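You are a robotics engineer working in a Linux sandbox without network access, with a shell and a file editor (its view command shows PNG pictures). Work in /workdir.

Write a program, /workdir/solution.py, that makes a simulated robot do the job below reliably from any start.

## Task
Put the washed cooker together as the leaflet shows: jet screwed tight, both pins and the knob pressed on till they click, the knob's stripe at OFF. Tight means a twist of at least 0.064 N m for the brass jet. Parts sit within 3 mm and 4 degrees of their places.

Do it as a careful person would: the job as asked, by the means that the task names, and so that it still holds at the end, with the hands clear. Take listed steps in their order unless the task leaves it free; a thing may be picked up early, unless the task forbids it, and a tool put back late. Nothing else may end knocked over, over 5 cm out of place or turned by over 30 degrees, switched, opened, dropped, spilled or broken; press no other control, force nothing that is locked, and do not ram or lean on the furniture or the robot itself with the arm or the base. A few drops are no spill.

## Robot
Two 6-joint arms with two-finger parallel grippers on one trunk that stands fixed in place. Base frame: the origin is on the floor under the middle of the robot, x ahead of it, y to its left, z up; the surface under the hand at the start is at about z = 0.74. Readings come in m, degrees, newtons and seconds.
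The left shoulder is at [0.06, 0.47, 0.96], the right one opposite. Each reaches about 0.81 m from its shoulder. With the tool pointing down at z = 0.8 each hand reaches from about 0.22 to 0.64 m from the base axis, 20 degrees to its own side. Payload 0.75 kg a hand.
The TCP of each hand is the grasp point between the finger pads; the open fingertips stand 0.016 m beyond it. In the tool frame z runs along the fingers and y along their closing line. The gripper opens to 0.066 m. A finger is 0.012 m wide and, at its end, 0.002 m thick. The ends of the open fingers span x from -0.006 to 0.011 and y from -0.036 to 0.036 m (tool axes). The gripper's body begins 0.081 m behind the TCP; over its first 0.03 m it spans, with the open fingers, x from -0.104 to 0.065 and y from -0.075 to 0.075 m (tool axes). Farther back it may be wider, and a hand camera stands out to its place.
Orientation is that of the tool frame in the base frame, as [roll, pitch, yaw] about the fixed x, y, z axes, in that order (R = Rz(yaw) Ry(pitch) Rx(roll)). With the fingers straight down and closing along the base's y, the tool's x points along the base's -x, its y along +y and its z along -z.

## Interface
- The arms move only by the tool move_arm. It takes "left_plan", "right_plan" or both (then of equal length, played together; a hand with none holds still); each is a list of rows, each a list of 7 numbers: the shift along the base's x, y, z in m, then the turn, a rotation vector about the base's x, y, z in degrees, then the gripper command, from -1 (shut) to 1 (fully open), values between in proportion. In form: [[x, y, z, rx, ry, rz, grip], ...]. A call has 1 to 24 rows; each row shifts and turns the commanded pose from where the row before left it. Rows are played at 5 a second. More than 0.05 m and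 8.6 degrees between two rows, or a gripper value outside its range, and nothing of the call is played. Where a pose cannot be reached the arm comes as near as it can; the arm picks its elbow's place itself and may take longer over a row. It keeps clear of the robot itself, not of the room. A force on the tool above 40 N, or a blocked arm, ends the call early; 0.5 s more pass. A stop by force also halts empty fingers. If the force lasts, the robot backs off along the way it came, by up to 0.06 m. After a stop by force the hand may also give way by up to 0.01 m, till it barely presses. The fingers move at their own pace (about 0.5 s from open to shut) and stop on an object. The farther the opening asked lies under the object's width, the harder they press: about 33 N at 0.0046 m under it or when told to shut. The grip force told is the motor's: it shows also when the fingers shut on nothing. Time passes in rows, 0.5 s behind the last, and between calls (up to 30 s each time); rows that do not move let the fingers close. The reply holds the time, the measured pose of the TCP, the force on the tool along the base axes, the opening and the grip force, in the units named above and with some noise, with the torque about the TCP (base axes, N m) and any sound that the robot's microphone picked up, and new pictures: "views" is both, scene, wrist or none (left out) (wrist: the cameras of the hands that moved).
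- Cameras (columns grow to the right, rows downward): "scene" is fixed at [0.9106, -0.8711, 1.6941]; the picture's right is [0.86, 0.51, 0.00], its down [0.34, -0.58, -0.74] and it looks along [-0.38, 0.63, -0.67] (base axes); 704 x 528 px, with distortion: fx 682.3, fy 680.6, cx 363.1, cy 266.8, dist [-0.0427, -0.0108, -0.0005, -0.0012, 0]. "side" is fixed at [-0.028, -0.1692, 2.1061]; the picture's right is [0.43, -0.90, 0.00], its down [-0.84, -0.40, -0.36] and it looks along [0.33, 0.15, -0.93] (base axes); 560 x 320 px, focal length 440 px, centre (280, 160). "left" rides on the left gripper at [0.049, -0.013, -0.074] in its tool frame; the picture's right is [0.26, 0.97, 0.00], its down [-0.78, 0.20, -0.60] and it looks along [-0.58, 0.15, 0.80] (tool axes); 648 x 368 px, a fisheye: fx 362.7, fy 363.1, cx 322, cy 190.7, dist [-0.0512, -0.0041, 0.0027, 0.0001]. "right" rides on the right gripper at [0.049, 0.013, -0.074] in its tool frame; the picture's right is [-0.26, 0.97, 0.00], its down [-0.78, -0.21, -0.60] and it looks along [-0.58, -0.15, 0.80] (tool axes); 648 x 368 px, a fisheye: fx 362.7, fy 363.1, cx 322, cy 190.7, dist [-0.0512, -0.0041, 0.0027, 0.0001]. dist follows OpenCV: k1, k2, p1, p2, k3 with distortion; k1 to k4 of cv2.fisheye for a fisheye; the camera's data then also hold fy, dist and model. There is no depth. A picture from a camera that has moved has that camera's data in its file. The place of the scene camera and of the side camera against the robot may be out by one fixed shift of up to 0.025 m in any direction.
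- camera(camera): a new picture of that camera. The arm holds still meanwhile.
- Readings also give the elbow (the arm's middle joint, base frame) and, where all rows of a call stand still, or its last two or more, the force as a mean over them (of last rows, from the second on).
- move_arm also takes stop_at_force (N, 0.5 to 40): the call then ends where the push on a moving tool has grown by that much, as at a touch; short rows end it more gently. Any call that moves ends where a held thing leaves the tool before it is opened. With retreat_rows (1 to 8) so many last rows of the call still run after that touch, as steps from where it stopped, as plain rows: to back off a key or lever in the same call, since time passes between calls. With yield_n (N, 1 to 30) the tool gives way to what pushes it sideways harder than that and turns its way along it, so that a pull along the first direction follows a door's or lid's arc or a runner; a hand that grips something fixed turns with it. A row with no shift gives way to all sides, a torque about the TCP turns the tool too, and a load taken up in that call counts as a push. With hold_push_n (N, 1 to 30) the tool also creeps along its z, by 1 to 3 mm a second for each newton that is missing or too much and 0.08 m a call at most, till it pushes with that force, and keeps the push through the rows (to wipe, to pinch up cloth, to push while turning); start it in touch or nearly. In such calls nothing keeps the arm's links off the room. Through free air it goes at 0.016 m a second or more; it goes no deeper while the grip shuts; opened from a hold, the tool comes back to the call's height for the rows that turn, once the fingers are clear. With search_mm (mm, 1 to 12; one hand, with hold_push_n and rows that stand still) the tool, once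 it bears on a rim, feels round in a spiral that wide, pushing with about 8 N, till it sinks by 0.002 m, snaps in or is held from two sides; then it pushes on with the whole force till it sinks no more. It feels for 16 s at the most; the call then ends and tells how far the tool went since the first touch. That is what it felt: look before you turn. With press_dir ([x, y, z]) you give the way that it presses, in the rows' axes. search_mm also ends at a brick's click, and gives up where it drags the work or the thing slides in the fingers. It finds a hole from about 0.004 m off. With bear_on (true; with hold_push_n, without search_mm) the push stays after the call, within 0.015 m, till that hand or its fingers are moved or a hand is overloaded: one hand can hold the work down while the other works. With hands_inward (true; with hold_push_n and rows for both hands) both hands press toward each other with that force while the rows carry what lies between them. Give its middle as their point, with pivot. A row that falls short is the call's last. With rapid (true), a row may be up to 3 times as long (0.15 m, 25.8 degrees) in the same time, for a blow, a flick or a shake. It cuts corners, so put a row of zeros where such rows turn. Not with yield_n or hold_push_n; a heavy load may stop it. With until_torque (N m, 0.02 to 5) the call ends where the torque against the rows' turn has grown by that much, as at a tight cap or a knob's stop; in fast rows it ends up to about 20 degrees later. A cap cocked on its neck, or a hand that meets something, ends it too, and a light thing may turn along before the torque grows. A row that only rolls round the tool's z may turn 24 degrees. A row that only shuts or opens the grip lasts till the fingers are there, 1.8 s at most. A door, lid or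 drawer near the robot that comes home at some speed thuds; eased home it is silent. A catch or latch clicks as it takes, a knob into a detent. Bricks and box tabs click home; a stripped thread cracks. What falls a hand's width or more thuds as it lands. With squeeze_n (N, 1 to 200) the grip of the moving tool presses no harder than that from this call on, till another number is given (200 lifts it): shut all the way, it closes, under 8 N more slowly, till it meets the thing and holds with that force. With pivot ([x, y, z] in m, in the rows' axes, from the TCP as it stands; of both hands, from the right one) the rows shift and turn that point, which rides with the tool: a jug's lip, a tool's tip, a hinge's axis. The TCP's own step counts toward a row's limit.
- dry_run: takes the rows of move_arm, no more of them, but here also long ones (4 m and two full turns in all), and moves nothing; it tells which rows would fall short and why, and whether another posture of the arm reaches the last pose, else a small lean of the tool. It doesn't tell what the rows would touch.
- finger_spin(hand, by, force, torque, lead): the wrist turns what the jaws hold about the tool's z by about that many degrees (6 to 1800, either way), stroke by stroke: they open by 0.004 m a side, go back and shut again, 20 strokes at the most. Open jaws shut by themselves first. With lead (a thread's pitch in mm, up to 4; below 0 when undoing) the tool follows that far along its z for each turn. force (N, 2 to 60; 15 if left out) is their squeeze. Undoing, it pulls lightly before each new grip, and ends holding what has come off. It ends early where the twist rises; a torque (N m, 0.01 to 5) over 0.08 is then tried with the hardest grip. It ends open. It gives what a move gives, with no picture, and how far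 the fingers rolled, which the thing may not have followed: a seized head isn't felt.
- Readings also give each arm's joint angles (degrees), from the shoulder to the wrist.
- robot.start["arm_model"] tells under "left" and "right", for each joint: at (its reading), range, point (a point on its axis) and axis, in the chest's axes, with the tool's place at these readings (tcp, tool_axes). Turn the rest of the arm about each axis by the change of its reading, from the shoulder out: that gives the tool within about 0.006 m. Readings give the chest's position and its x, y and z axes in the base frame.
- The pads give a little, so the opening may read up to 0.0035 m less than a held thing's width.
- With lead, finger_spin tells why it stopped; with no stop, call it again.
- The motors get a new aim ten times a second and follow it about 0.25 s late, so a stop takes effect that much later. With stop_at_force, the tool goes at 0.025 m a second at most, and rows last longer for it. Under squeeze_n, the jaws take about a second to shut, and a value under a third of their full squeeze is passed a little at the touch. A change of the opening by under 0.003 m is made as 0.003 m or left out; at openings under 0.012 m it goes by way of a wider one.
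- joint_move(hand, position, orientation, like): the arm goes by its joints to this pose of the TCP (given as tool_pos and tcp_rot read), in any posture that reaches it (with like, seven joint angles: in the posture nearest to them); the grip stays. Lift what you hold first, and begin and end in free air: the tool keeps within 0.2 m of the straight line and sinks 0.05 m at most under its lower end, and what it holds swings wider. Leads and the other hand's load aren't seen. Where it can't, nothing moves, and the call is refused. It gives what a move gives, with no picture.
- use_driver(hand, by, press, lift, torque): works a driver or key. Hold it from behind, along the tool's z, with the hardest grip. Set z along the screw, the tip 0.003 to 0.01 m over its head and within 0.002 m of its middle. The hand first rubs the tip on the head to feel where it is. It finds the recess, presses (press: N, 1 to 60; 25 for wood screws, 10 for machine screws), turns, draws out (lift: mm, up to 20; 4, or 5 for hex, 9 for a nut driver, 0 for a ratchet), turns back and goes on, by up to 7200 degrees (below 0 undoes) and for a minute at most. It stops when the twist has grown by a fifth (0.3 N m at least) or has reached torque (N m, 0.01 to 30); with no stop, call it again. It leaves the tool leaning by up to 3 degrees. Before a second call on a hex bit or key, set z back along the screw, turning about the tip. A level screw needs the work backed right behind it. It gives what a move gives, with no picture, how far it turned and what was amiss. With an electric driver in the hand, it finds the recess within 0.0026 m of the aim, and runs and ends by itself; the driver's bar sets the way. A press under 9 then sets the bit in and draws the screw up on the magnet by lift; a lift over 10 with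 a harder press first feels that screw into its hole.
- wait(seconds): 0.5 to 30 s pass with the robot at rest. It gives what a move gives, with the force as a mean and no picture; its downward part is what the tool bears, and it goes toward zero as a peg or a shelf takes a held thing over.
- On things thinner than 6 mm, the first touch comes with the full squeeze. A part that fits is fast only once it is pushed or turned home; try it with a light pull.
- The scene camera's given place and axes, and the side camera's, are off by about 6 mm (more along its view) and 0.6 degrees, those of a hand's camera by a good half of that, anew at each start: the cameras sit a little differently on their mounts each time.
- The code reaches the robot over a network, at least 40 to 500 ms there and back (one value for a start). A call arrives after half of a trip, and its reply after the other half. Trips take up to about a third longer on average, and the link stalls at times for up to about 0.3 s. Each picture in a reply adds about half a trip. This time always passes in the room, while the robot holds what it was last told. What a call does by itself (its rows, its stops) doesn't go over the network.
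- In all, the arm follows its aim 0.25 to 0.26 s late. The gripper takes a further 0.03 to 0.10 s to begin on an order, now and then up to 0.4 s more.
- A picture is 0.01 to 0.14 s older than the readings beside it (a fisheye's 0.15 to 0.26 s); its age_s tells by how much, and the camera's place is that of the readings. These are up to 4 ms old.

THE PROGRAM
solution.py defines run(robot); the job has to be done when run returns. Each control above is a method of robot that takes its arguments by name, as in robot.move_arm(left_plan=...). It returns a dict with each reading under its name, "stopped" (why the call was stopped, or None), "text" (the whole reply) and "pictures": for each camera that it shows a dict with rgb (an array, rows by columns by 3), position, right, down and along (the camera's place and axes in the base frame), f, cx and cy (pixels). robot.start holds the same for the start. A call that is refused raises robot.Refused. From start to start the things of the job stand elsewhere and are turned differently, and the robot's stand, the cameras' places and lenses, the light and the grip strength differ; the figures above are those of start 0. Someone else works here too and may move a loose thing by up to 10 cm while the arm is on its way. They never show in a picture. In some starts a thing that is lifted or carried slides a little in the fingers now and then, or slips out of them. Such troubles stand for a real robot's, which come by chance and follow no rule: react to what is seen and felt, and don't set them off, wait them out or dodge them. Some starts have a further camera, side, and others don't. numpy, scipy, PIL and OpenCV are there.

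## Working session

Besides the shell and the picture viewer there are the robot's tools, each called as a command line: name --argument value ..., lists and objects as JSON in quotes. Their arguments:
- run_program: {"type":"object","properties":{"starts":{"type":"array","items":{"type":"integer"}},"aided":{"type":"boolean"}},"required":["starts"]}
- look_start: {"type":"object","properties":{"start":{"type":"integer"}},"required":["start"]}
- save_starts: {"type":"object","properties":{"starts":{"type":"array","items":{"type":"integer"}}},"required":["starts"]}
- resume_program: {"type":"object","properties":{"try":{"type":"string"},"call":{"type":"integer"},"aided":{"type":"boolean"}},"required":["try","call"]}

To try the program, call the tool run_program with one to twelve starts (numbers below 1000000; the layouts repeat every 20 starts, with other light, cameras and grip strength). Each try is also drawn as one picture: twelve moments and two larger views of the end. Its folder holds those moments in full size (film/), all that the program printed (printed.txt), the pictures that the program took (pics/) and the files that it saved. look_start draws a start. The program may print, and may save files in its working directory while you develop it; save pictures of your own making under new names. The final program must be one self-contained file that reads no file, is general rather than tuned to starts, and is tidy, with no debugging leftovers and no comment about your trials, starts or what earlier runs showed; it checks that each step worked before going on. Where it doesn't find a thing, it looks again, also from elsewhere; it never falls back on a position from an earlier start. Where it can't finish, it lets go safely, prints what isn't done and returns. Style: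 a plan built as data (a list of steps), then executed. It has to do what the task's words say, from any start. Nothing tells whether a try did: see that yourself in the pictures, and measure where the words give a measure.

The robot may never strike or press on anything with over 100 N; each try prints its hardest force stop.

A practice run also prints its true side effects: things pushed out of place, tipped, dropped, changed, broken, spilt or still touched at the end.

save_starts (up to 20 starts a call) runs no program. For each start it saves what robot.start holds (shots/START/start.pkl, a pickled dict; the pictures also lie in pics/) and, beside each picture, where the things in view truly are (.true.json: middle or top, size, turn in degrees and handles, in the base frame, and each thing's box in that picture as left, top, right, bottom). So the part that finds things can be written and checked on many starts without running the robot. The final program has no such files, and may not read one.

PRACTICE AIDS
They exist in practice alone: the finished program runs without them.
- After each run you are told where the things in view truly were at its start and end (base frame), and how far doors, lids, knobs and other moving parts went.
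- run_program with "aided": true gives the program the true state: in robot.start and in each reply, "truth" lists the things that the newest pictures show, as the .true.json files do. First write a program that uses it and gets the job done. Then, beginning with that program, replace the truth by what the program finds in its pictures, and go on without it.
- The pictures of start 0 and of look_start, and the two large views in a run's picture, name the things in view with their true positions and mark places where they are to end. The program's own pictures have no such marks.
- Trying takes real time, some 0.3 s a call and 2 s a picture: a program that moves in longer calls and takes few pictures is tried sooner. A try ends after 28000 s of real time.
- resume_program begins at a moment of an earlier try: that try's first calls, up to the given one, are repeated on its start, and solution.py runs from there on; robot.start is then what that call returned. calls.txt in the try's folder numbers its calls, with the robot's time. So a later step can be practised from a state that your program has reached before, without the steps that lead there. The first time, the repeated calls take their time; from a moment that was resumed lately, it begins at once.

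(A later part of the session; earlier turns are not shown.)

```bash
cd /workdir; cat src/j_zway.py src/k_job.py src/e_parts.py
```

```text
# ---------------------------------------------------------------- the way from a part's place to its seat

# Free spots on the cooker's top, where a small part can change hands or be taken anew.
STOPS = np.array([(-135, 0, 0), (-135, 60, 0), (-80, 105, 0), (70, 105, 0), (-60, -110, 0)]) * MM
SKEWS = (0, -18, 18, -35, 35)      # a thin part that lies is turned this far by the closing fingers
Leg = namedtuple("Leg", "cost hand goal lean first last skew")


class Station:
    """A pose of a part in the cooker's frame (None for its seat), and how each hand can hold it there."""

    def __init__(self, hands, part, pose, leans, skew=0):
        self.part, self.pose, self.skew, self.onward, self.taker = part, pose, skew, 0, None
        self.ways = {hand: hand.ways(part, self.place(hand), leans, seated=pose is None) for hand in hands}

    def place(self, hand):
        return hand.seat(self.part) if self.pose is None else hand.cooker @ self.pose

    def best_leg(self, goals):
        """The first leg of the easiest way from here through one of these stations."""
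        period = 0 if self.part.slender else self.part.period
        return min((Leg(cost + more + goal.onward + abs(self.skew), hand, goal, lean, first, last, self.skew)
                    for goal in goals if goal.onward < np.inf for hand, ways in self.ways.items()
                    for lean in ways.keys() & goal.ways[hand].keys()
                    for (first, cost), (last, more) in product(ways[lean].items(), goal.ways[hand][lean].items())
                    if not period or (first - last) % period == 0),
                   key=lambda leg: leg.cost, default=Leg(np.inf, *[None] * 6))


def next_leg(hands, finder, view, part):
    """How a part that a hand has just found goes on: to its seat if that is easy, or else to a stop on the way."""
    pose = inverse(finder.cooker) @ finder.places[part]
    leans = range(-135, 136, 3) if lies(pose) else LEANS if stands(pose) else range(-30, 55, 3)
    skews = SKEWS if lies(pose) and part.radius < 10 * MM else [0]
    starts = [Station(hands, part, slewed(part, pose, skew), leans, skew) for skew in skews]
    goals = [Station(hands, part, None, leans)]
    for start, hand in product(starts, hands):
        doubts = {turn: finder.doubt(view, part, turn, start.skew) for turn in set().union(*start.ways[hand].values())}
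        for turns in start.ways[hand].values():
            for turn in turns:
                turns[turn] += doubts[turn] + 15 * (hand is not finder)

    def best_leg():
        return min((start.best_leg(goals) for start in starts), key=lambda leg: leg.cost)

    standing = [about("z", yaw) for yaw in range(0, part.period or 1, 30)]
    for attitudes in [standing, fallen(part, 30) * int(lies(pose))] * int(part.radius < 26 * MM):
        if best_leg().cost < 100 + 30 * (len(goals) > 1):
            break
        stops = [Station(hands, part, resting(part, at, attitude), leans) for at in STOPS for attitude in attitudes
                 if flat(at - ground(part, pose)) > 10 * MM or not stands(pose)]
        for stop in stops:
            onward = stop.best_leg(goals)
            stop.onward, stop.taker = 15 + onward.cost, onward.hand
        goals += stops
    leg = best_leg()
    if leg.hand is None:
        raise Setback(f"the {part.name} is out of reach")
    return leg


# ---------------------------------------------------------------- the job

# tilt and turn (degrees) and high (mm over the seat) are what a step may leave. Unless it is to fetch its part, that is
# on the cooker already; with if_needed a hand first looks whether it is right as it is.
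Step = namedtuple("Step", "action part tilt high turn fetch if_needed", defaults=(4, 3, 4, True, False))
PLAN = [
    Step(thread_on, JET, tilt=10, high=7),
    Step(tighten, JET, tilt=6, high=1.7, fetch=False),
    Step(set_down, TUBE),
    Step(press_on, SENSOR, tilt=15),
    Step(press_on, SPARK, tilt=15),
    Step(straighten, SENSOR, fetch=False),
    Step(straighten, SPARK, fetch=False),
    Step(set_down, HEAD),
    Step(set_down, CROWN),
    Step(set_down, CAP),
    Step(set_down, RING),
    Step(straighten, SENSOR, fetch=False, if_needed=True),
    Step(straighten, SPARK, fetch=False, if_needed=True),
    Step(set_down, COLLAR),
    Step(press_on, KNOB, turn=30),
    Step(straighten, KNOB, fetch=False, if_needed=True),
    Step(hinge_on, SUPPORT),
    Step(straighten, SENSOR, fetch=False, if_needed=True),
    Step(straighten, SPARK, fetch=False, if_needed=True)]
ATTEMPTS = 6


class Job:
    def __init__(self, robot):
        self.fitted, self.pending, self.busy = {}, list(PLAN), None
        self.hands = {side: Hand(robot, side, self.fitted) for side in ("right", "left")}
        self.keepers = {part: self.hands[part.side] for part in PARTS}

    def use(self, hand):
        """Gets a hand ready, with the other out of its way."""
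        if hand is not self.busy:
            for other in self.hands.values():
                if other is not hand:
                    other.park()
            self.busy = hand
            if hand.cooker is not None:
                hand.find_cooker()
        if hand.cooker is None:
            hand.calibrate()
        return hand

    def prepare(self):
        for side in ("left", "right"):
            self.use(self.hands[side]).survey([part for part in PARTS if part.side == side])

    def hand_over(self, part, taker):
        """Tells a hand where a part is that it is to take next."""
        giver, self.keepers[part] = self.keepers[part], taker
        pose = inverse(giver.cooker) @ giver.places.pop(part)
        self.use(taker).places[part] = taker.cooker @ pose
        taker.strays.add(part)

    def fetch(self, part):
        """Gets a part into a hand that can fit it."""
        for _ in range(8):
            hand = self.use(self.keepers[part])
            if hand.part is part:
                return hand
            views = hand.find(part)
            leg = next_leg(self.hands.values(), hand, views[0], part)
            if leg.hand is not hand:
                self.hand_over(part, leg.hand)
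                continue
            hand.bearing = hand.cooker[:3, :3].T @ leg.goal.place(hand)[:3, :3] @ about("z", leg.last)
            hand.pick(views, part, leg.lean, leg.first, leg.skew)
            if leg.goal.pose is not None:
                try:
                    lower(hand, leg.goal.pose[:3, 3], 2 * MM)
                except Setback:
                    hand.recover(keep=False)
                    raise
                self.hand_over(part, leg.goal.taker)
        raise Setback(f"the {part.name} does not get to its seat")

    def fault(self, hand, step, strictness):
        """What is wrong with a part on the cooker, if two looks both show something."""
        part = step.part
        for asides in ((-35, 35, 0, -18, 18), (20, -22, 50, -50, 0)):
            seat, fit = hand.seat(part), hand.inspect(part, asides)
            off = gap(seat, fit.pose)
            turned = abs(wrap(yaw_of(fit.pose) - yaw_of(seat), part.period)) if part.period and not part.swing else 0
            worst = max(flat(off) / (2.6 * MM), off[2] / (step.high * MM), tilt_of(fit.pose) / step.tilt, turned / step.turn)
            if fit.share > 0.35 and worst < strictness:
                return None
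            if fit.share < 0.5:
                hand.find_cooker()
        return "sits askew" if fit.share > 0.35 else "is not to be seen in its seat"

    def attempt(self, step, count):
        """Tries a step after this many failures, and takes it as done if the pictures show it so."""
        part, strictness = step.part, min(0.85 + 0.05 * count, 1)
        able = [hand for hand in self.hands.values() if not step.fetch and hand.grips(part)] or [self.keepers[part]]
        hand = self.use(able[count % len(able)])
        fell_in = part in hand.places and flat(gap(hand.places[part], hand.seat(part))) < 5 * MM
        look_first = step.if_needed and not count or fell_in and step.action is not press_on
        if not look_first or self.fault(hand, step, strictness):
            hand = self.fetch(part) if step.fetch else hand
            step.action(hand, part)
            fault = self.fault(hand, step, strictness)
            if fault:
                hand.strays.add(part)
                raise Setback(f"the {part.name} {fault}")
        hand.places.pop(part, None)
        self.fitted[part] = part.seat
        self.pending.pop(0)

    def heed_pops(self):
        """After a pop, looks whether a pin has been knocked out, and if so takes its steps as not done."""
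        hand = self.busy
        if "pop" in hand.sounds:
            hand.sounds = []
            for pin in self.fitted.keys() & {SENSOR, SPARK}:
                if self.fault(hand, Step(None, pin, tilt=15), 1):
                    del self.fitted[pin]
                    self.pending[:0] = [step for step in PLAN if step.part is pin and not step.if_needed]
                    self.keepers[pin], hand.places[pin] = hand, hand.seat(pin)
                    hand.strays.add(pin)

    def work(self):
        """Goes through the plan till it is done or a step has failed too often."""
        failures = Counter()
        while self.pending and max(failures.values(), default=0) < ATTEMPTS:
            step = self.pending[0]
            try:
                self.attempt(step, failures[step])
                self.heed_pops()
            except Setback as setback:
                print(f"{step.part.name}: {setback}")
                failures[step] += 1
                persist(self.busy.recover, failures[step] % 2)

    def finish(self):
        """Lets go of anything still held and takes the hands clear."""
        for hand in self.hands.values():
            if hand.part:
                persist(hand.recover, False)
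            persist(hand.park)


def persist(act, *arguments):
    """Does something, trying it anew if it meets a setback; tells whether it was done."""
    for _ in range(3):
        try:
            act(*arguments)
            return True
        except Setback as setback:
            print(setback)
    return False


def run(robot):
    job = Job(robot)
    if persist(job.prepare):
        job.work()
    job.finish()
    undone = [f"{step.part.name} ({step.action.__name__.replace('_', ' ')})" for step in job.pending]
    print("Not done: " + ", ".join(undone) + "." if undone else "The cooker is put together.")


# ---------------------------------------------------------------- the cooker and its parts (mm)

TABLE = 0.74
TRAY, BLOCK = TABLE + 4 * MM, TABLE + 9 * MM    # where the feet of the parts and of the pins stand
COOKER_TOP = TABLE + 69.5 * MM
WHITE_SOCKET, COPPER_SOCKET, SPINDLE = (-37, 37), (-37, -37), (-130, -88.3)
# The cooker's frame lies on its top, in the middle of the burner; x points to the back and to OFF.
BURNER = [Round(0, 3.6, 62.1, bore=37, rims="TB"), Round(0, 2.8, 62, bore=36, rims="t"),
          Round(-17.3, 0, 62, bore=35.15, rims="b"), Round(-17.1, -11.4, 9, rims="TBS")]
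TOP = Prism(0, 0, box(-171.7, 104.3, -138, 138), rims="T")
COOKER = BURNER + [
    TOP, Round(-11.4, -3.6, 2.5, rims="S"),
    Round(0.4, 4.3, 8.15, at=SPINDLE, rims="TB"), Round(4.3, 18.5, 3, at=SPINDLE, rims="S"),
    Round(18.5, 19.7, 3, top=1.9, at=SPINDLE, rims="T")] + [
    solid for at in (WHITE_SOCKET, COPPER_SOCKET) for solid in (Round(4.6, 11.45, 6.65, bore=2.7, at=at, rims="BtS"),
                                                                Round(11.45, 12, 6.9, bore=3.8, at=at, rims="T"))]
BODY = [Prism(-68, -18, box(-168, 101, -134, 134)), Round(-18, -2, 60, bore=36)] + [
    Prism(-18, -2, box(*strip)) for strip in ((-172, -40, -138, 138), (40, 105, -138, 138),
                                              (-45, 45, -138, -40), (-45, 45, 40, 138))]
WORK_PLACE = np.array([0.48, 0, COOKER_TOP])
# Distance (mm), lean, azimuth and roll (degrees) of the hand for the pictures that calibrate an arm.
CALIBRATION_VIEWS = [(300, 0, 0, 0), (330, 24, 0, 0), (240, 0, -30, 10), (220, 36, -28, 0), (190, 0, 0, -12),
                     (230, 0, 30, 0), (220, 36, 28, 0), (180, 39, 0, 0), (165, 0, 0, 8)]


class Part:
    """A loose part. Its frame lies under its middle; seat is that point on the finished cooker.

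    entry is its height over the seat where it can first meet the cooker, width its size between the fingers, and
    period the turn after which it looks the same (0 if it is round). The fingertips go tip over its foot, aside and
    ahead of its axis, at one of its turns. swing and dip are the hand's moves at the seat; play is the seat's.
    """

    def __init__(self, name, side, solids, seat, entry, width, tip, period=0, turns=range(0, 360, 12), aside=0, ahead=0,
                 stands=TRAY, swing=0, dip=0, play=3):
        self.name, self.side, self.solids, self.period, self.stands = name, side, solids, period, stands
        self.seat, self.entry, self.width, self.tip = np.array(seat) * MM, entry * MM, width * MM, tip * MM
        self.turns, self.aside, self.ahead = turns, aside * MM, ahead * MM
        self.swing, self.dip, self.play = swing, dip, play
        self.opening = min(self.width + 16 * MM, FULL_OPENING)
        self.height = max(solid.high for solid in solids)
        self.radius = max(solid.radius for solid in solids)
        self.slender = self.height > 2 * self.radius

    def middle(self, pose):
        return carry(pose, self.height / 2 * UP)

    def bottom(self, pose):
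        """The height of its lowest point."""
        return pose[2, 3] - self.radius * np.sin(tilt_of(pose) * DEG)

    def fills(self, opening):
        """Whether shut fingers with this opening may be holding it."""
        return max(self.width - 5 * MM, 0.3 * MM) < opening < self.width + 2.5 * MM


JET = Part("brass jet", "right", [
    Prism(0, 16.7, polygon(7.5, 6), "brass"), Round(16.7, 20, 6.5, top=3.8, colour="brass", rims="T")],
    seat=(0, 0, -9.5), entry=6.6, width=13, tip=4, period=60, turns=range(0, 360, 60), swing=36)
TUBE = Part("mixing tube", "right", [
    Round(0, 1.7, 12.5, bore=11.2, colour=None, rims="Bb"), Round(1.7, 33.4, 12.5, bore=9.5, colour=None, rims="TtbS"),
    Round(16, 17.4, 12.5, bore=12.4, colour="dotted", rims=""), Round(33.4, 33.4, 7, colour="shade", rims="")],
    seat=(0, 0, -17.4), entry=27, width=25, tip=19)
SENSOR = Part("flame sensor", "left", [
    Round(0, 7.2, 2.5, colour=None, rims="BS"), Round(7.2, 22.7, 4.3, colour="copper"),
    Round(22.7, 32, 2.1, top=1.1, colour="copper", rims="S")],
    seat=(*COPPER_SOCKET, 5), entry=7, width=8.6, tip=11, stands=BLOCK, play=0.3)
SPARK = Part("spark pin", "left", [
    Round(0, 7.9, 2.5, colour=None, rims="BS"), Round(7.9, 23.3, 5.25, colour="ceramic"),
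    Round(23.3, 32, 0.7, colour=None, rims="S")],
    seat=(*WHITE_SOCKET, 5), entry=7, width=10, tip=11, stands=BLOCK, play=0.3)
HEAD = Part("burner head", "right", [
    Round(0, 7, 33, bore=13, colour=None, rims=""), Round(7, 10.8, 41.7, bore=12.8, rims="Tt"),
    Round(10.8, 21, 23.7, bore=12.8, rims="TB"), Round(21, 23.2, 23.7, top=22.5, bore=13, rims="Tt")],
    seat=(0, 0, -2.6), entry=34, width=47, tip=13)
CROWN = Part("burner crown", "right", [
    Round(0.5, 2.95, 37.2, bore=25, colour=None, rims="TBb"), Round(2.95, 8.3, 37.2, 25, 28.9, colour="brass", rims="T"),
    Round(8.3, 20.6, 29.05, bore=24.9, colour=None, rims="TS"), Round(20.6, 21.1, 29.05, 24.9, 28.5, colour="brass", rims="t")],
    seat=(0, 0, 8.3), entry=22, width=58, tip=9)
CAP = Part("burner cap", "right", [
    Round(0, 6.2, 21, colour=None, rims=""), Round(6.2, 12.4, 29.5, colour=None, rims="TB"),
    Round(12.4, 15.4, 29.5, top=27.4, colour="enamel", rims="T")],
    seat=(0, 0, 23), entry=6, width=59, tip=5)
RING = Part("drip ring", "right", [
    Round(0, 17, 87.2, bore=84.7, rims="TBtS"), Round(0, 1.4, 85, bore=63.2, rims="Tt")],
    seat=(0, 0, 0), entry=39, width=2, tip=4.5, aside=86)
COLLAR = Part("knob collar", "left", [
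    Round(0, 2, 24.7, bore=11, colour=None, rims="B"), Round(2, 6.7, 25, bore=9, colour="red", rims="Tb"),
    Round(6.7, 9.2, 25, top=23.3, bore=8.85, colour="red", rims="Tt")],
    seat=(*SPINDLE, 0), entry=21, width=50, tip=2)
KNOB = Part("knob", "left", [
    Round(0, 9.8, 18.8, colour="black"), Prism(9.8, 24.5, box(-18.3, 18.3, -5.2, 5.2), "black"),
    Prism(24.5, 24.5, box(4.3, 16.8, -1.9, 1.9), "white", rims="T")],
    seat=(*SPINDLE, 9.2), entry=11, width=10.4, tip=13, period=360, turns=(0, 180))
SUPPORT = Part("pan support", "left", [Round(0.5, 10.9, 93.9, bore=88.6, colour="black", rims="TBtb")] + [
    solid for yaw in range(0, 360, 90) for solid in (Prism(48, 59.5, box(40, 98.5, -2.7, 2.7, yaw), "black"),
                                                     Prism(3, 48, box(90.5, 98.5, -2.7, 2.7, yaw), None, rims="S"))],
    seat=(0, 0, 0), entry=19, width=5.4, tip=44, period=90, turns=(0, 90, 180, 270), ahead=-48, dip=6)
PARTS = [RING, SUPPORT, HEAD, CROWN, CAP, COLLAR, KNOB, TUBE, JET, SENSOR, SPARK]
```

```bash
cd /workdir; cat src/f_zfind.py src/g_work.py src/d_arm.py
```

```text
# ---------------------------------------------------------------- finding parts

STANDING = [np.eye(3)]


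def fallen(part, step=20):
    """The attitudes of a part that has fallen: lying if it is slender, else leaning on something."""
    if part.slender:
        return [about("z", yaw) @ about("y", 90) @ about("z", part.period / 2) for yaw in range(0, 360, step)]
    return [about("z", yaw) @ about("y", tilt) for tilt in (9, 19, 29) for yaw in range(0, 360, 2 * step)]


def resting(part, point, attitude):
    """The part's pose in this attitude, with its middle over the point and its bottom level with it."""
    pose = frame(axes=attitude)
    return shifted(pose, point - np.r_[part.middle(pose)[:2], part.bottom(pose)])


def ground(part, pose):
    """The point under the middle of a resting part."""
    return np.r_[part.middle(pose)[:2], part.bottom(pose)]


def leeway(part, pose):
    """How far a resting part may be from a pose that was guessed for it."""
    usual = stands(pose) and abs(pose[2, 3] - part.stands) < 6 * MM
    tilts = (0.3, 0.3) if stands(pose) else (10, 1.5) if lies(pose) else (6, 6)
    return hinged(pose, part.middle(pose), np.eye(3), pose[:3, :3]) * spread(3, 3, 2 if usual else 4, *tilts,
                                                                             5 if part.period else 0)


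def judge(views, part, start, reaches):
    """Fits a resting part to pictures, and rates the fit by its edges, its colours and how much of the part shows."""
    fit = fit_shape(views, part.solids, start, leeway(part, start), reaches)
    whole = sum(len(edges_of(part.solids)(view, fit.pose)[0]) for view in views)
    colour = np.mean([view.colour_match(part.solids, fit.pose)[0] for view in views])
    fit.merit = fit.share * min(1, 0.3 + colour) * min(1, 2 * fit.expected / whole)
    return fit


def spins(view, part, pose):
    """The likeliest poses of a part near this one, as it is turned about its axis."""
    if not part.period or lies(pose):
        return [pose]
    shifts, guesses = lattice(1 * MM, 3 * MM, 3 * MM, 0), []
    for yaw in np.arange(0, part.period, max(3, part.period / 36)):
        turned = pose @ upright((0, 0, 0), yaw)
        points, ways = edges_of(part.solids)(view, turned)
        scores = view.scan(carry(turned, points), ways @ turned[:3, :3].T, shifts, 1.0)
        guesses.append(np.r_[shifts[scores.argmax()], yaw, scores.max()])
    guesses = np.array(guesses)
    return [shifted(pose @ upright((0, 0, 0), guesses[k, 3]), guesses[k, :3])
            for k in peaks(guesses[:, 3:4], guesses[:, 4], part.period / 5, 3)]


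def footed(view, pose):
    """The pose of the lying tube, with its chamfered end as its foot. A chamfer shifts the dark bore toward the eye."""
    over_end = frame(TUBE.height * UP, about("x", 180))
    if carry(inverse(pose), view.eye)[2] < TUBE.height / 2:
        pose = pose @ over_end
    outside = [Round(0, TUBE.height / MM, TUBE.radius / MM, rims="TS")]
    end = fit_shape([view], outside, pose, spread(1, 1, 1, 1, 1, 1), (4, 3, 2, 2)).pose @ frame(TUBE.height * UP)
    eye = unit(carry(inverse(end), view.eye))
    arc = np.array([about("z", heading(eye) + turn)[:, 0] for turn in range(-40, 41, 5)])
    far, near = (sample(view.image, view.project(carry(end, arc * radius * MM))).mean() + 1 for radius in (-8.7, 10.3))
    return pose @ over_end if np.log(far / near) > min(0, 0.4 - 1.4 * eye[2]) else pose


def spot(view, part, near, within, vacant, attitudes=STANDING):
    """The best match for a part in one picture, among the vacant places that are level with a point and near it."""
    half, poses, scores = min(within, 45 * MM), [], []
    for centre in near + lattice(2 * half, within + half - MM, within + half - MM, 0):
        pixel = np.linalg.norm(view.eye - centre) / view.focal[0]
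        shifts = lattice(2.5 * pixel, half, half, 0)
        shown = view.sees(centre + part.height / 2 * UP + shifts) | (part.radius > 30 * MM)
        shifts = shifts[shown & vacant(part, centre + shifts)]
        if len(shifts) and pixel < 1.7 * MM and view.sees(centre + lattice(half, half, half, 0)).any():
            for pose in (resting(part, centre, attitude) for attitude in attitudes):
                points, ways = outline(part.solids, pose, view.eye, max(4 * pixel, part.radius / 6))
                match = view.scan(carry(pose, points), ways @ pose[:3, :3].T, shifts, 1.6)
                match *= 0.3 + view.colour_match(part.solids, pose, shifts)
                for k in peaks(shifts, match, 6 * MM, 2):
                    poses.append(shifted(pose, shifts[k]))
                    scores.append(match[k])
    places = np.array([np.r_[part.middle(pose), pose[:3, 2] * 0.05] for pose in poses])
    reaches = (4, 3, 2.5, 2) if attitudes is STANDING else (8, 6, 4, 3, 2.5, 2)
    fits = [judge([view], part, start, reaches)
            for k in peaks(places, scores, 6 * MM, 4 if attitudes is STANDING else 10)
            for start in spins(view, part, poses[k])]
    return max(fits, key=lambda fit: fit.merit, default=Fit(upright(near)))


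# ---------------------------------------------------------------- grasping

LEANS = range(0, 55, 3)                                       # of the hand against a standing part
PAD = np.array([3, 0, 9]) * MM                                # tool frame: where the pads take a part
FINGERTIP = np.array([(8, 0, 15.5), (-1.7, 0, 15.5)]) * MM    # and their corners
GRIPPER = np.vstack([lattice(10 * MM, 85 * MM, 75 * MM, 0) + np.array([-20, 0, -81]) * MM,
                     lattice(7 * MM, 15 * MM, 30 * MM, 0) + np.array([50, 0, -72]) * MM])


def grasp_pose(part, pose, turn, lean):
    """The tool's pose for holding a part; turn and lean count in the part's own frame."""
    axes = hand_axes(turn, lean)
    depth = max(-(axes @ (FINGERTIP[0] - PAD))[2], 6.5 * MM)
    grasp = pose @ frame(about("z", turn) @ [part.ahead, part.aside, part.tip + depth] - axes @ PAD, axes)
    return shifted(grasp, max(0, part.bottom(pose) + MM - carry(grasp, FINGERTIP)[:, 2].min()) * UP)


def slewed(part, pose, degrees):
    """A part's pose turned about the vertical through its middle."""
    middle = part.middle(pose)
    return upright(middle, degrees) @ frame(-middle) @ pose


def turns_at(part, pose):
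    """The hand's turns against a part in this pose at which the fingers close about level."""
    if tilt_of(pose) < 6 or part.period and not part.slender:
        return [turn for turn in part.turns if abs((pose[:3, :3] @ about("z", turn))[2, 1]) < 0.35]
    return [heading(pose[2, :2]) + more for more in (0, 180)]


def headroom(part, pose):
    """How far the fingertips go down beside a part."""
    return 2 * part.radius if lies(pose) else part.height - part.tip + (8 * MM if tilt_of(pose) > 6 else 0)


def facing(tool):
    """The azimuth of the plane in which the fingers lean."""
    return heading(tool[:3, 1]) - 90


def hand_points(opening):
    """Points on the outside of the fingers and the gripper's body, in the tool frame."""
    corners = FINGER_BULK[0]
    finger = np.vstack([line(corners[a], corners[b], 4 * MM)[0] for a, b in ((1, 4), (4, 6), (0, 5), (3, 8))]
                       + [corners, FINGER_BULK[1], FINGER_BULK[2]])
    return np.vstack(on_fingers(finger, opening) + [GRIPPER])


def clearance(tool, points, things):
    """How near the hand's points come to the trays' rims or to the things, which are pairs of solids and their pose."""
    points = carry(tool, points)
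    room = points[-len(GRIPPER):, 2].min() - TABLE - 14 * MM
    for solids, pose in things:
        local = carry(inverse(pose), points)
        local = local[local[:, 2] < max(solid.high for solid in solids) + 10 * MM]
        if len(local):
            room = min([room] + [solid.distance(local).min() for solid in solids if solid.high > solid.low])
    return room


# ---------------------------------------------------------------- the arms

JOINTS = [0, 1, 3, 4, 5, 6]
STIFFNESS = np.array([43, 290, 240, 10.4, 40, 10.4])        # N m / rad
FRICTION = np.array([0.3, 0.6, 0.28, 0.2, 0.2, 0.4]) * DEG  # how far a moving joint trails its command
FADE = np.array([0.5, 1, 1, 1, 1, 1])                       # the soft waist loses that lead when it stops
FULL_OPENING = 66 * MM
REACH = 0.588                                               # shoulder to wrist, the elbow still bent
PLATFORM = 0.245                                            # at table height the robot's own body ends here
HAND = 0.2                                                  # wrist to TCP
SIGHT = np.array([14, 0, 15]) * MM                          # tool frame: a point amid the camera's free view
# How far the arm may differ from its readings: its height, joint zeros, joint sag per N m, the tool's seat.
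ERROR_SIZE = np.r_[4 * MM, np.array([1, 1, 3, 3, 3, 0.08, 0.15, 0.5]) * DEG, spread(1.5, 1.5, 1.5, 0.3, 0.3, 0.3)]


def hand_axes(azimuth, lean=0.0):
    """Fingers down, leaning toward the azimuth; they close across it, level."""
    return about("z", azimuth) @ about("y", 180 - lean)


class Chain:
    """An arm's kinematics, as read or corrected by its calibrated errors."""

    def __init__(self, model, chest):
        self.zero = np.array(model["at"])[JOINTS] * DEG
        self.limits = np.array(model["range"])[JOINTS] * DEG
        self.axes = unit(np.array(model["axis"])[JOINTS])
        self.points = np.array(model["point"])[JOINTS] + chest
        self.tool = frame(np.array(model["tcp"]) + chest, squared_up(model["tool_axes"]).T)
        self.shoulder = self.points[1]

    def links(self, joints):
        pose, axes, points = np.eye(4), [], []
        for axis, point, angle in zip(self.axes, self.points, joints - self.zero):
            axes.append(pose[:3, :3] @ axis)
            points.append(carry(pose, point))
            turn = spin(axis * angle)
            pose = pose @ frame(point - turn @ point, turn)
        pose, axes, points = pose @ self.tool, np.array(axes), np.array(points)
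        return pose, np.c_[np.cross(axes, pose[:3, 3] - points), axes].T, points

    def weight_torques(self, joints):
        """Roughly what the arm's weight puts on the shoulder, the elbow and the wrist."""
        pose, jacobian, points = self.links(joints)
        masses = [(points[1] + points[2]) / 2, points[3], (points[4] + pose[:3, 3]) / 2]
        return np.array([sum(np.cross(mass - points[joint], -8.5 * UP) @ jacobian[3:, joint] for mass in masses[k:])
                         for k, joint in enumerate((1, 2, 4))])

    def pose(self, joints, errors=None):
        if errors is None:
            return self.links(joints)[0]
        true = joints + np.r_[0, errors[1:6]]
        true[[1, 2, 4]] += errors[6:9] * self.weight_torques(joints)
        return shifted(self.links(true)[0], errors[0] * UP) @ frame(errors[9:12], spin(errors[12:]))

    def triangle(self, wrist):
        """The arm's bearing, the upper arm's rise and the elbow's angle that put the wrist at this point."""
        upper, fore = np.linalg.norm(np.diff(self.points[[1, 2, 4]], axis=0), axis=1)
        way = wrist - self.shoulder
        span = np.clip(np.linalg.norm(way), 0.05, 0.99 * (upper + fore))
        return np.array([heading(way) * DEG * self.axes[0, 2],
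                         -np.arctan2(way[2], flat(way)) - np.arccos((upper ** 2 + span ** 2 - fore ** 2) / (2 * upper * span)),
                         -np.arccos((upper ** 2 + fore ** 2 - span ** 2) / (2 * upper * fore))])

    def within_limits(self, joints, margin):
        return np.all((joints > self.limits[:, 0] + margin) & (joints < self.limits[:, 1] - margin))

    def estimate(self, pose):
        """The joints of a faultless arm for this pose of the tool, elbow up and wrist bent down."""
        joints = np.zeros(6)
        joints[:3] = self.zero[:3] + self.triangle(pose[:3, 3] - HAND * pose[:3, 2]) - self.triangle(self.points[4])
        straight, jacobian, _ = self.links(joints)
        basis = np.c_[jacobian[3:, 3], jacobian[3:, 4], np.cross(jacobian[3:, 3], jacobian[3:, 4])]
        joints[3:] = Rotation.from_matrix(basis.T @ pose[:3, :3] @ straight[:3, :3].T @ basis).as_euler("XYX")
        return joints

    def solve(self, pose, errors):
        """The joints that put the tool at this pose in spite of the errors; None if there are none."""
        joints = self.estimate(pose)
        for _ in range(15):
            miss = gap(self.pose(joints, errors), pose)
            if np.linalg.norm(miss) < 2e-5:
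                bent = joints[2] > 20 * DEG and joints[4] > 8 * DEG
                return joints if bent and self.within_limits(joints, 3 * DEG) else None
            jacobian = self.links(joints)[1]
            step = np.linalg.solve(jacobian.T @ jacobian + 1e-6 * np.eye(6), jacobian.T @ miss)
            joints = joints + step * min(1, 0.3 / abs(step).max())
            joints[2] = max(joints[2], 15 * DEG)
        return None


class Arm:
    """One arm and its camera. Poses are true ones; the joints are steered to make up for their errors."""

    def __init__(self, robot, side):
        self.robot, self.side = robot, side
        self.chain = Chain(robot.start["arm_model"][side], np.array(robot.start["chest position"]))
        self.errors, self.sounds = np.zeros(15), []
        self.read(robot.start)
        picture = robot.start["pictures"][side]
        camera = frame(picture["position"], squared_up([picture[k] for k in ("right", "down", "along")]).T)
        self.mount = inverse(self.chain.pose(self.joints)) @ camera
        self.grip = FULL_OPENING
        self.bias = np.array([0, -0.3, -0.2, 0, 0, 0]) * DEG     # what the command needs beyond friction and push
        self.drag, self.push = np.zeros(6), np.zeros(6)
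        self.take_command()

    def read(self, reply):
        self.reply = reply
        coarse = np.array(reply[self.side + "_joint angles"])[JOINTS] * DEG
        told = frame(reply[self.side + "_tool_pos"],
                     Rotation.from_euler("xyz", reply[self.side + "_tcp_rot"], degrees=True).as_matrix())
        pose, jacobian, _ = self.chain.links(coarse)
        trust = 1 / spread(0.06, 0.06, 0.06, 0.04, 0.04, 0.04)
        self.joints = coarse + np.linalg.lstsq(np.r_[jacobian * trust[:, None], np.eye(6) / (0.04 * DEG)],
                                               np.r_[gap(pose, told) * trust, np.zeros(6)], rcond=None)[0]
        self.opening = reply[self.side + "_opening"]
        self.sounds += [sound for sound in ("snap", "click", "pop") if sound in str(reply.get("heard"))]

    def call(self, control, **arguments):
        try:
            return getattr(self.robot, control)(**arguments)
        except self.robot.Refused as refusal:
            raise Setback(f"the robot refused: {refusal}") from None

    @property
    def tool(self):
        return self.chain.pose(self.joints, self.errors)

    @property
    def aim(self):
        return self.chain.pose(self.goal, self.errors)

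    def take_command(self):
        """Sets the robot's commanded pose to a known one, where the hand is now (in free air)."""
        joints, pose = self.joints, self.chain.pose(self.joints + self.bias)
        position = np.round(pose[:3, 3], 4)
        angles = np.round(Rotation.from_matrix(pose[:3, :3]).as_euler("xyz", degrees=True), 1)
        self.read(self.call("joint_move", hand=self.side, position=position.tolist(), orientation=angles.tolist(),
                            like=np.insert(joints / DEG, 2, 0).tolist()))
        self.command = frame(position, Rotation.from_euler("xyz", angles, degrees=True).as_matrix())
        self.goal, self.adrift = joints, False

    def play(self, route, push=None, **options):
        """Takes the joints along a route, a row a point, while the hand's push grows to the given wrench."""
        grip = float(np.clip(2 * self.grip / FULL_OPENING - 1, -1, 1))
        pushes = np.linspace(self.push, np.zeros(6) if push is None else push, len(route) + 1)[1:]
        rows, poses = [], [self.command]
        for joints, self.push in zip(route, pushes):
            self.drag = np.clip(FADE * self.drag + (joints - self.goal) / (0.1 * DEG), -1, 1)
            self.goal = joints
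            bend = self.chain.links(joints)[1].T @ self.push / STIFFNESS
            pose = self.chain.pose(joints + self.bias + FRICTION * self.drag + bend)
            size = gap(poses[-1], pose)
            pieces = int(max(np.linalg.norm(size[:3]) / 0.045, np.linalg.norm(size[3:]) / (8 * DEG))) + 1
            for left in range(pieces, 0, -1):
                twist = gap(poses[-1], pose) / left
                row = np.r_[np.round(twist[:3], 4), np.round(twist[3:] / DEG, 1)]
                poses.append(nudged(poses[-1], row * ([1] * 3 + [DEG] * 3)))
                rows.append(row.tolist() + [grip])
        for first in range(0, len(rows), 24):
            self.read(self.call("move_arm", **{self.side + "_plan": rows[first:first + 24]}, **options))
            self.command = poses[min(first + 24, len(rows))]
            if self.reply["stopped"] or "out of reach" in self.reply["text"]:
                self.goal, self.command = self.joints, self.chain.pose(self.joints + self.bias)
                self.drag, self.push, self.adrift = np.zeros(6), np.zeros(6), True
                raise Setback(self.reply["stopped"] or f"the {self.side} arm fell short")

    def solve(self, pose):
        return self.chain.solve(pose, self.errors)

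    def route(self, poses, step, start=None):
        """Joints that take the TCP along straight lines through these poses, step apart."""
        route = [self.goal if start is None else start]
        for pose in poses:
            first, last = route[-1], self.solve(pose)
            if last is None:
                raise Setback(f"the {self.side} arm cannot reach {np.round(pose[:3, 3], 3)}")
            here = self.chain.pose(first, self.errors)
            twist = gap(here, pose)
            count = 1 + int(max(np.linalg.norm(twist[:3]) / step, np.linalg.norm(twist[3:]) / min(8 * step, 7 * DEG),
                                abs(last - first).max() / (9 * DEG)))
            for share in np.arange(1, count) / count:
                blend = first + share * (last - first)
                axes = self.chain.pose(blend, self.errors)[:3, :3]
                straight = self.solve(frame(here[:3, 3] + share * twist[:3], axes))
                route.append(blend if straight is None else straight)
            route.append(last)
        return route[1:]

    def move(self, *poses, step=25 * MM, linger=0):
        route = self.route(poses, step)
        self.play(route + route[-1:] * linger)

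    def rest(self, rows=1, **options):
        self.play([self.goal] * rows, **{"push": self.push, **options})

    def set_grip(self, opening, **options):
        self.grip = opening
        self.rest(3, **options)

    def swoop(self, pose, *onward):
        """Comes down onto a pose at a slant, always the same way so that friction repeats, and goes on."""
        aside = about("z", self.azimuth(pose[:3, 3])) @ [-7 * MM, 8 * MM, 15 * MM]
        route = self.route([shifted(pose, aside)], 12 * MM)
        route += self.route([pose], 2.5 * MM, route[-1])
        self.play(route + (self.route(onward, 1.2 * MM, route[-1]) or route[-1:] * 2))

    def settle(self, pose, within=1.5 * MM, least=1):
        """Swoops onto a pose in free air and trims the commands, till the pose is met."""
        weights, bias = np.array([1, 1, 1, HAND, HAND, HAND]), self.bias
        for attempt in range(1, 8):
            self.swoop(pose)
            miss = gap(self.tool, pose) * weights
            good = flat(miss) < within and abs(miss[2]) < 1.5 * within and flat(miss[3:]) < DEG * HAND
            if good and least == 1:
                return
            if attempt > 2 and np.linalg.norm(miss[:3]) > 5 * MM:
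                self.bias = bias
                raise Setback(f"something is in the way of the {self.side} hand")
            jacobian = self.chain.links(self.joints)[1] * weights[:, None]
            step = np.linalg.solve(jacobian.T @ jacobian + 0.02 ** 2 * np.eye(6), jacobian.T @ miss)
            gain = np.clip(np.linalg.norm(miss[:3]) / (3 * MM), 0.9 / attempt, 0.9)
            self.bias = np.clip(self.bias + gain * step, -3 * DEG, 3 * DEG)
            if good and attempt >= least:
                return

    def sink(self, pose, beyond=0.0):
        """Comes straight down onto a pose, or beyond it, trimming the drift. Tells how high over it the hand stops."""
        trim, height = np.zeros(3), self.tool[2, 3] - pose[2, 3]
        for level in np.linspace(height, -beyond, 2 + int(abs(height + beyond) / (4 * MM)))[1:]:
            self.move(shifted(pose, level * UP + trim), step=1.5 * MM)
            miss = pose[:3, 3] + level * UP - self.tool[:3, 3]
            if miss[2] < -5 * MM:
                break
            trim = np.clip(trim + 0.7 * miss * (abs(miss) > 0.6 * MM), -3 * MM, 3 * MM)
        return self.tool[2, 3] - pose[2, 3]

    def rise(self, height):
        self.move(shifted(self.aim, height * UP), step=6 * MM)

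    def relax(self):
        """Stops pressing on what the hand touches."""
        self.goal, self.drag = self.joints, np.zeros(6)
        self.rest(2, push=None)

    def azimuth(self, point):
        return heading(point - self.chain.shoulder)

    def stretch(self, pose):
        return np.linalg.norm(pose[:3, 3] - HAND * pose[:3, 2] - self.chain.shoulder)

    def reaches(self, pose, margin=0.0):
        """Whether the arm takes this pose with its elbow and its wrist still well bent."""
        over = pose[2, 3] - 0.76
        if self.stretch(pose) > REACH - margin or over < 0.14 and pose[0, 3] < PLATFORM - over / 3:
            return False
        joints = self.chain.estimate(pose)
        return (joints[4] > 22 * DEG and abs(joints[[3, 5]]).max() < 150 * DEG
                and self.chain.within_limits(joints, 8 * DEG))

    def viewpoint(self, point, distance, lean=0, aside=0, roll=0):
        """A pose from which the camera sees the point just clear of the fingertips, leaning more if it must."""
        eye = self.mount[:3, 3]
        for more in range(lean, 56, 3):
            axes = about("z", self.azimuth(point) + aside) @ about("x", roll) @ hand_axes(0, more)
            pose = frame(point - axes @ (eye + unit(SIGHT - eye) * distance), axes)
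            if self.reaches(pose, 8 * MM):
                return pose
        return None

    def look(self):
        view = View(self.call("camera", camera=self.side)["pictures"][self.side], self.tool @ self.mount)
        view.tool, view.joints, view.opening = self.tool, self.joints, self.opening
        view.mask_fingers(view.tool, view.opening)
        return view
```

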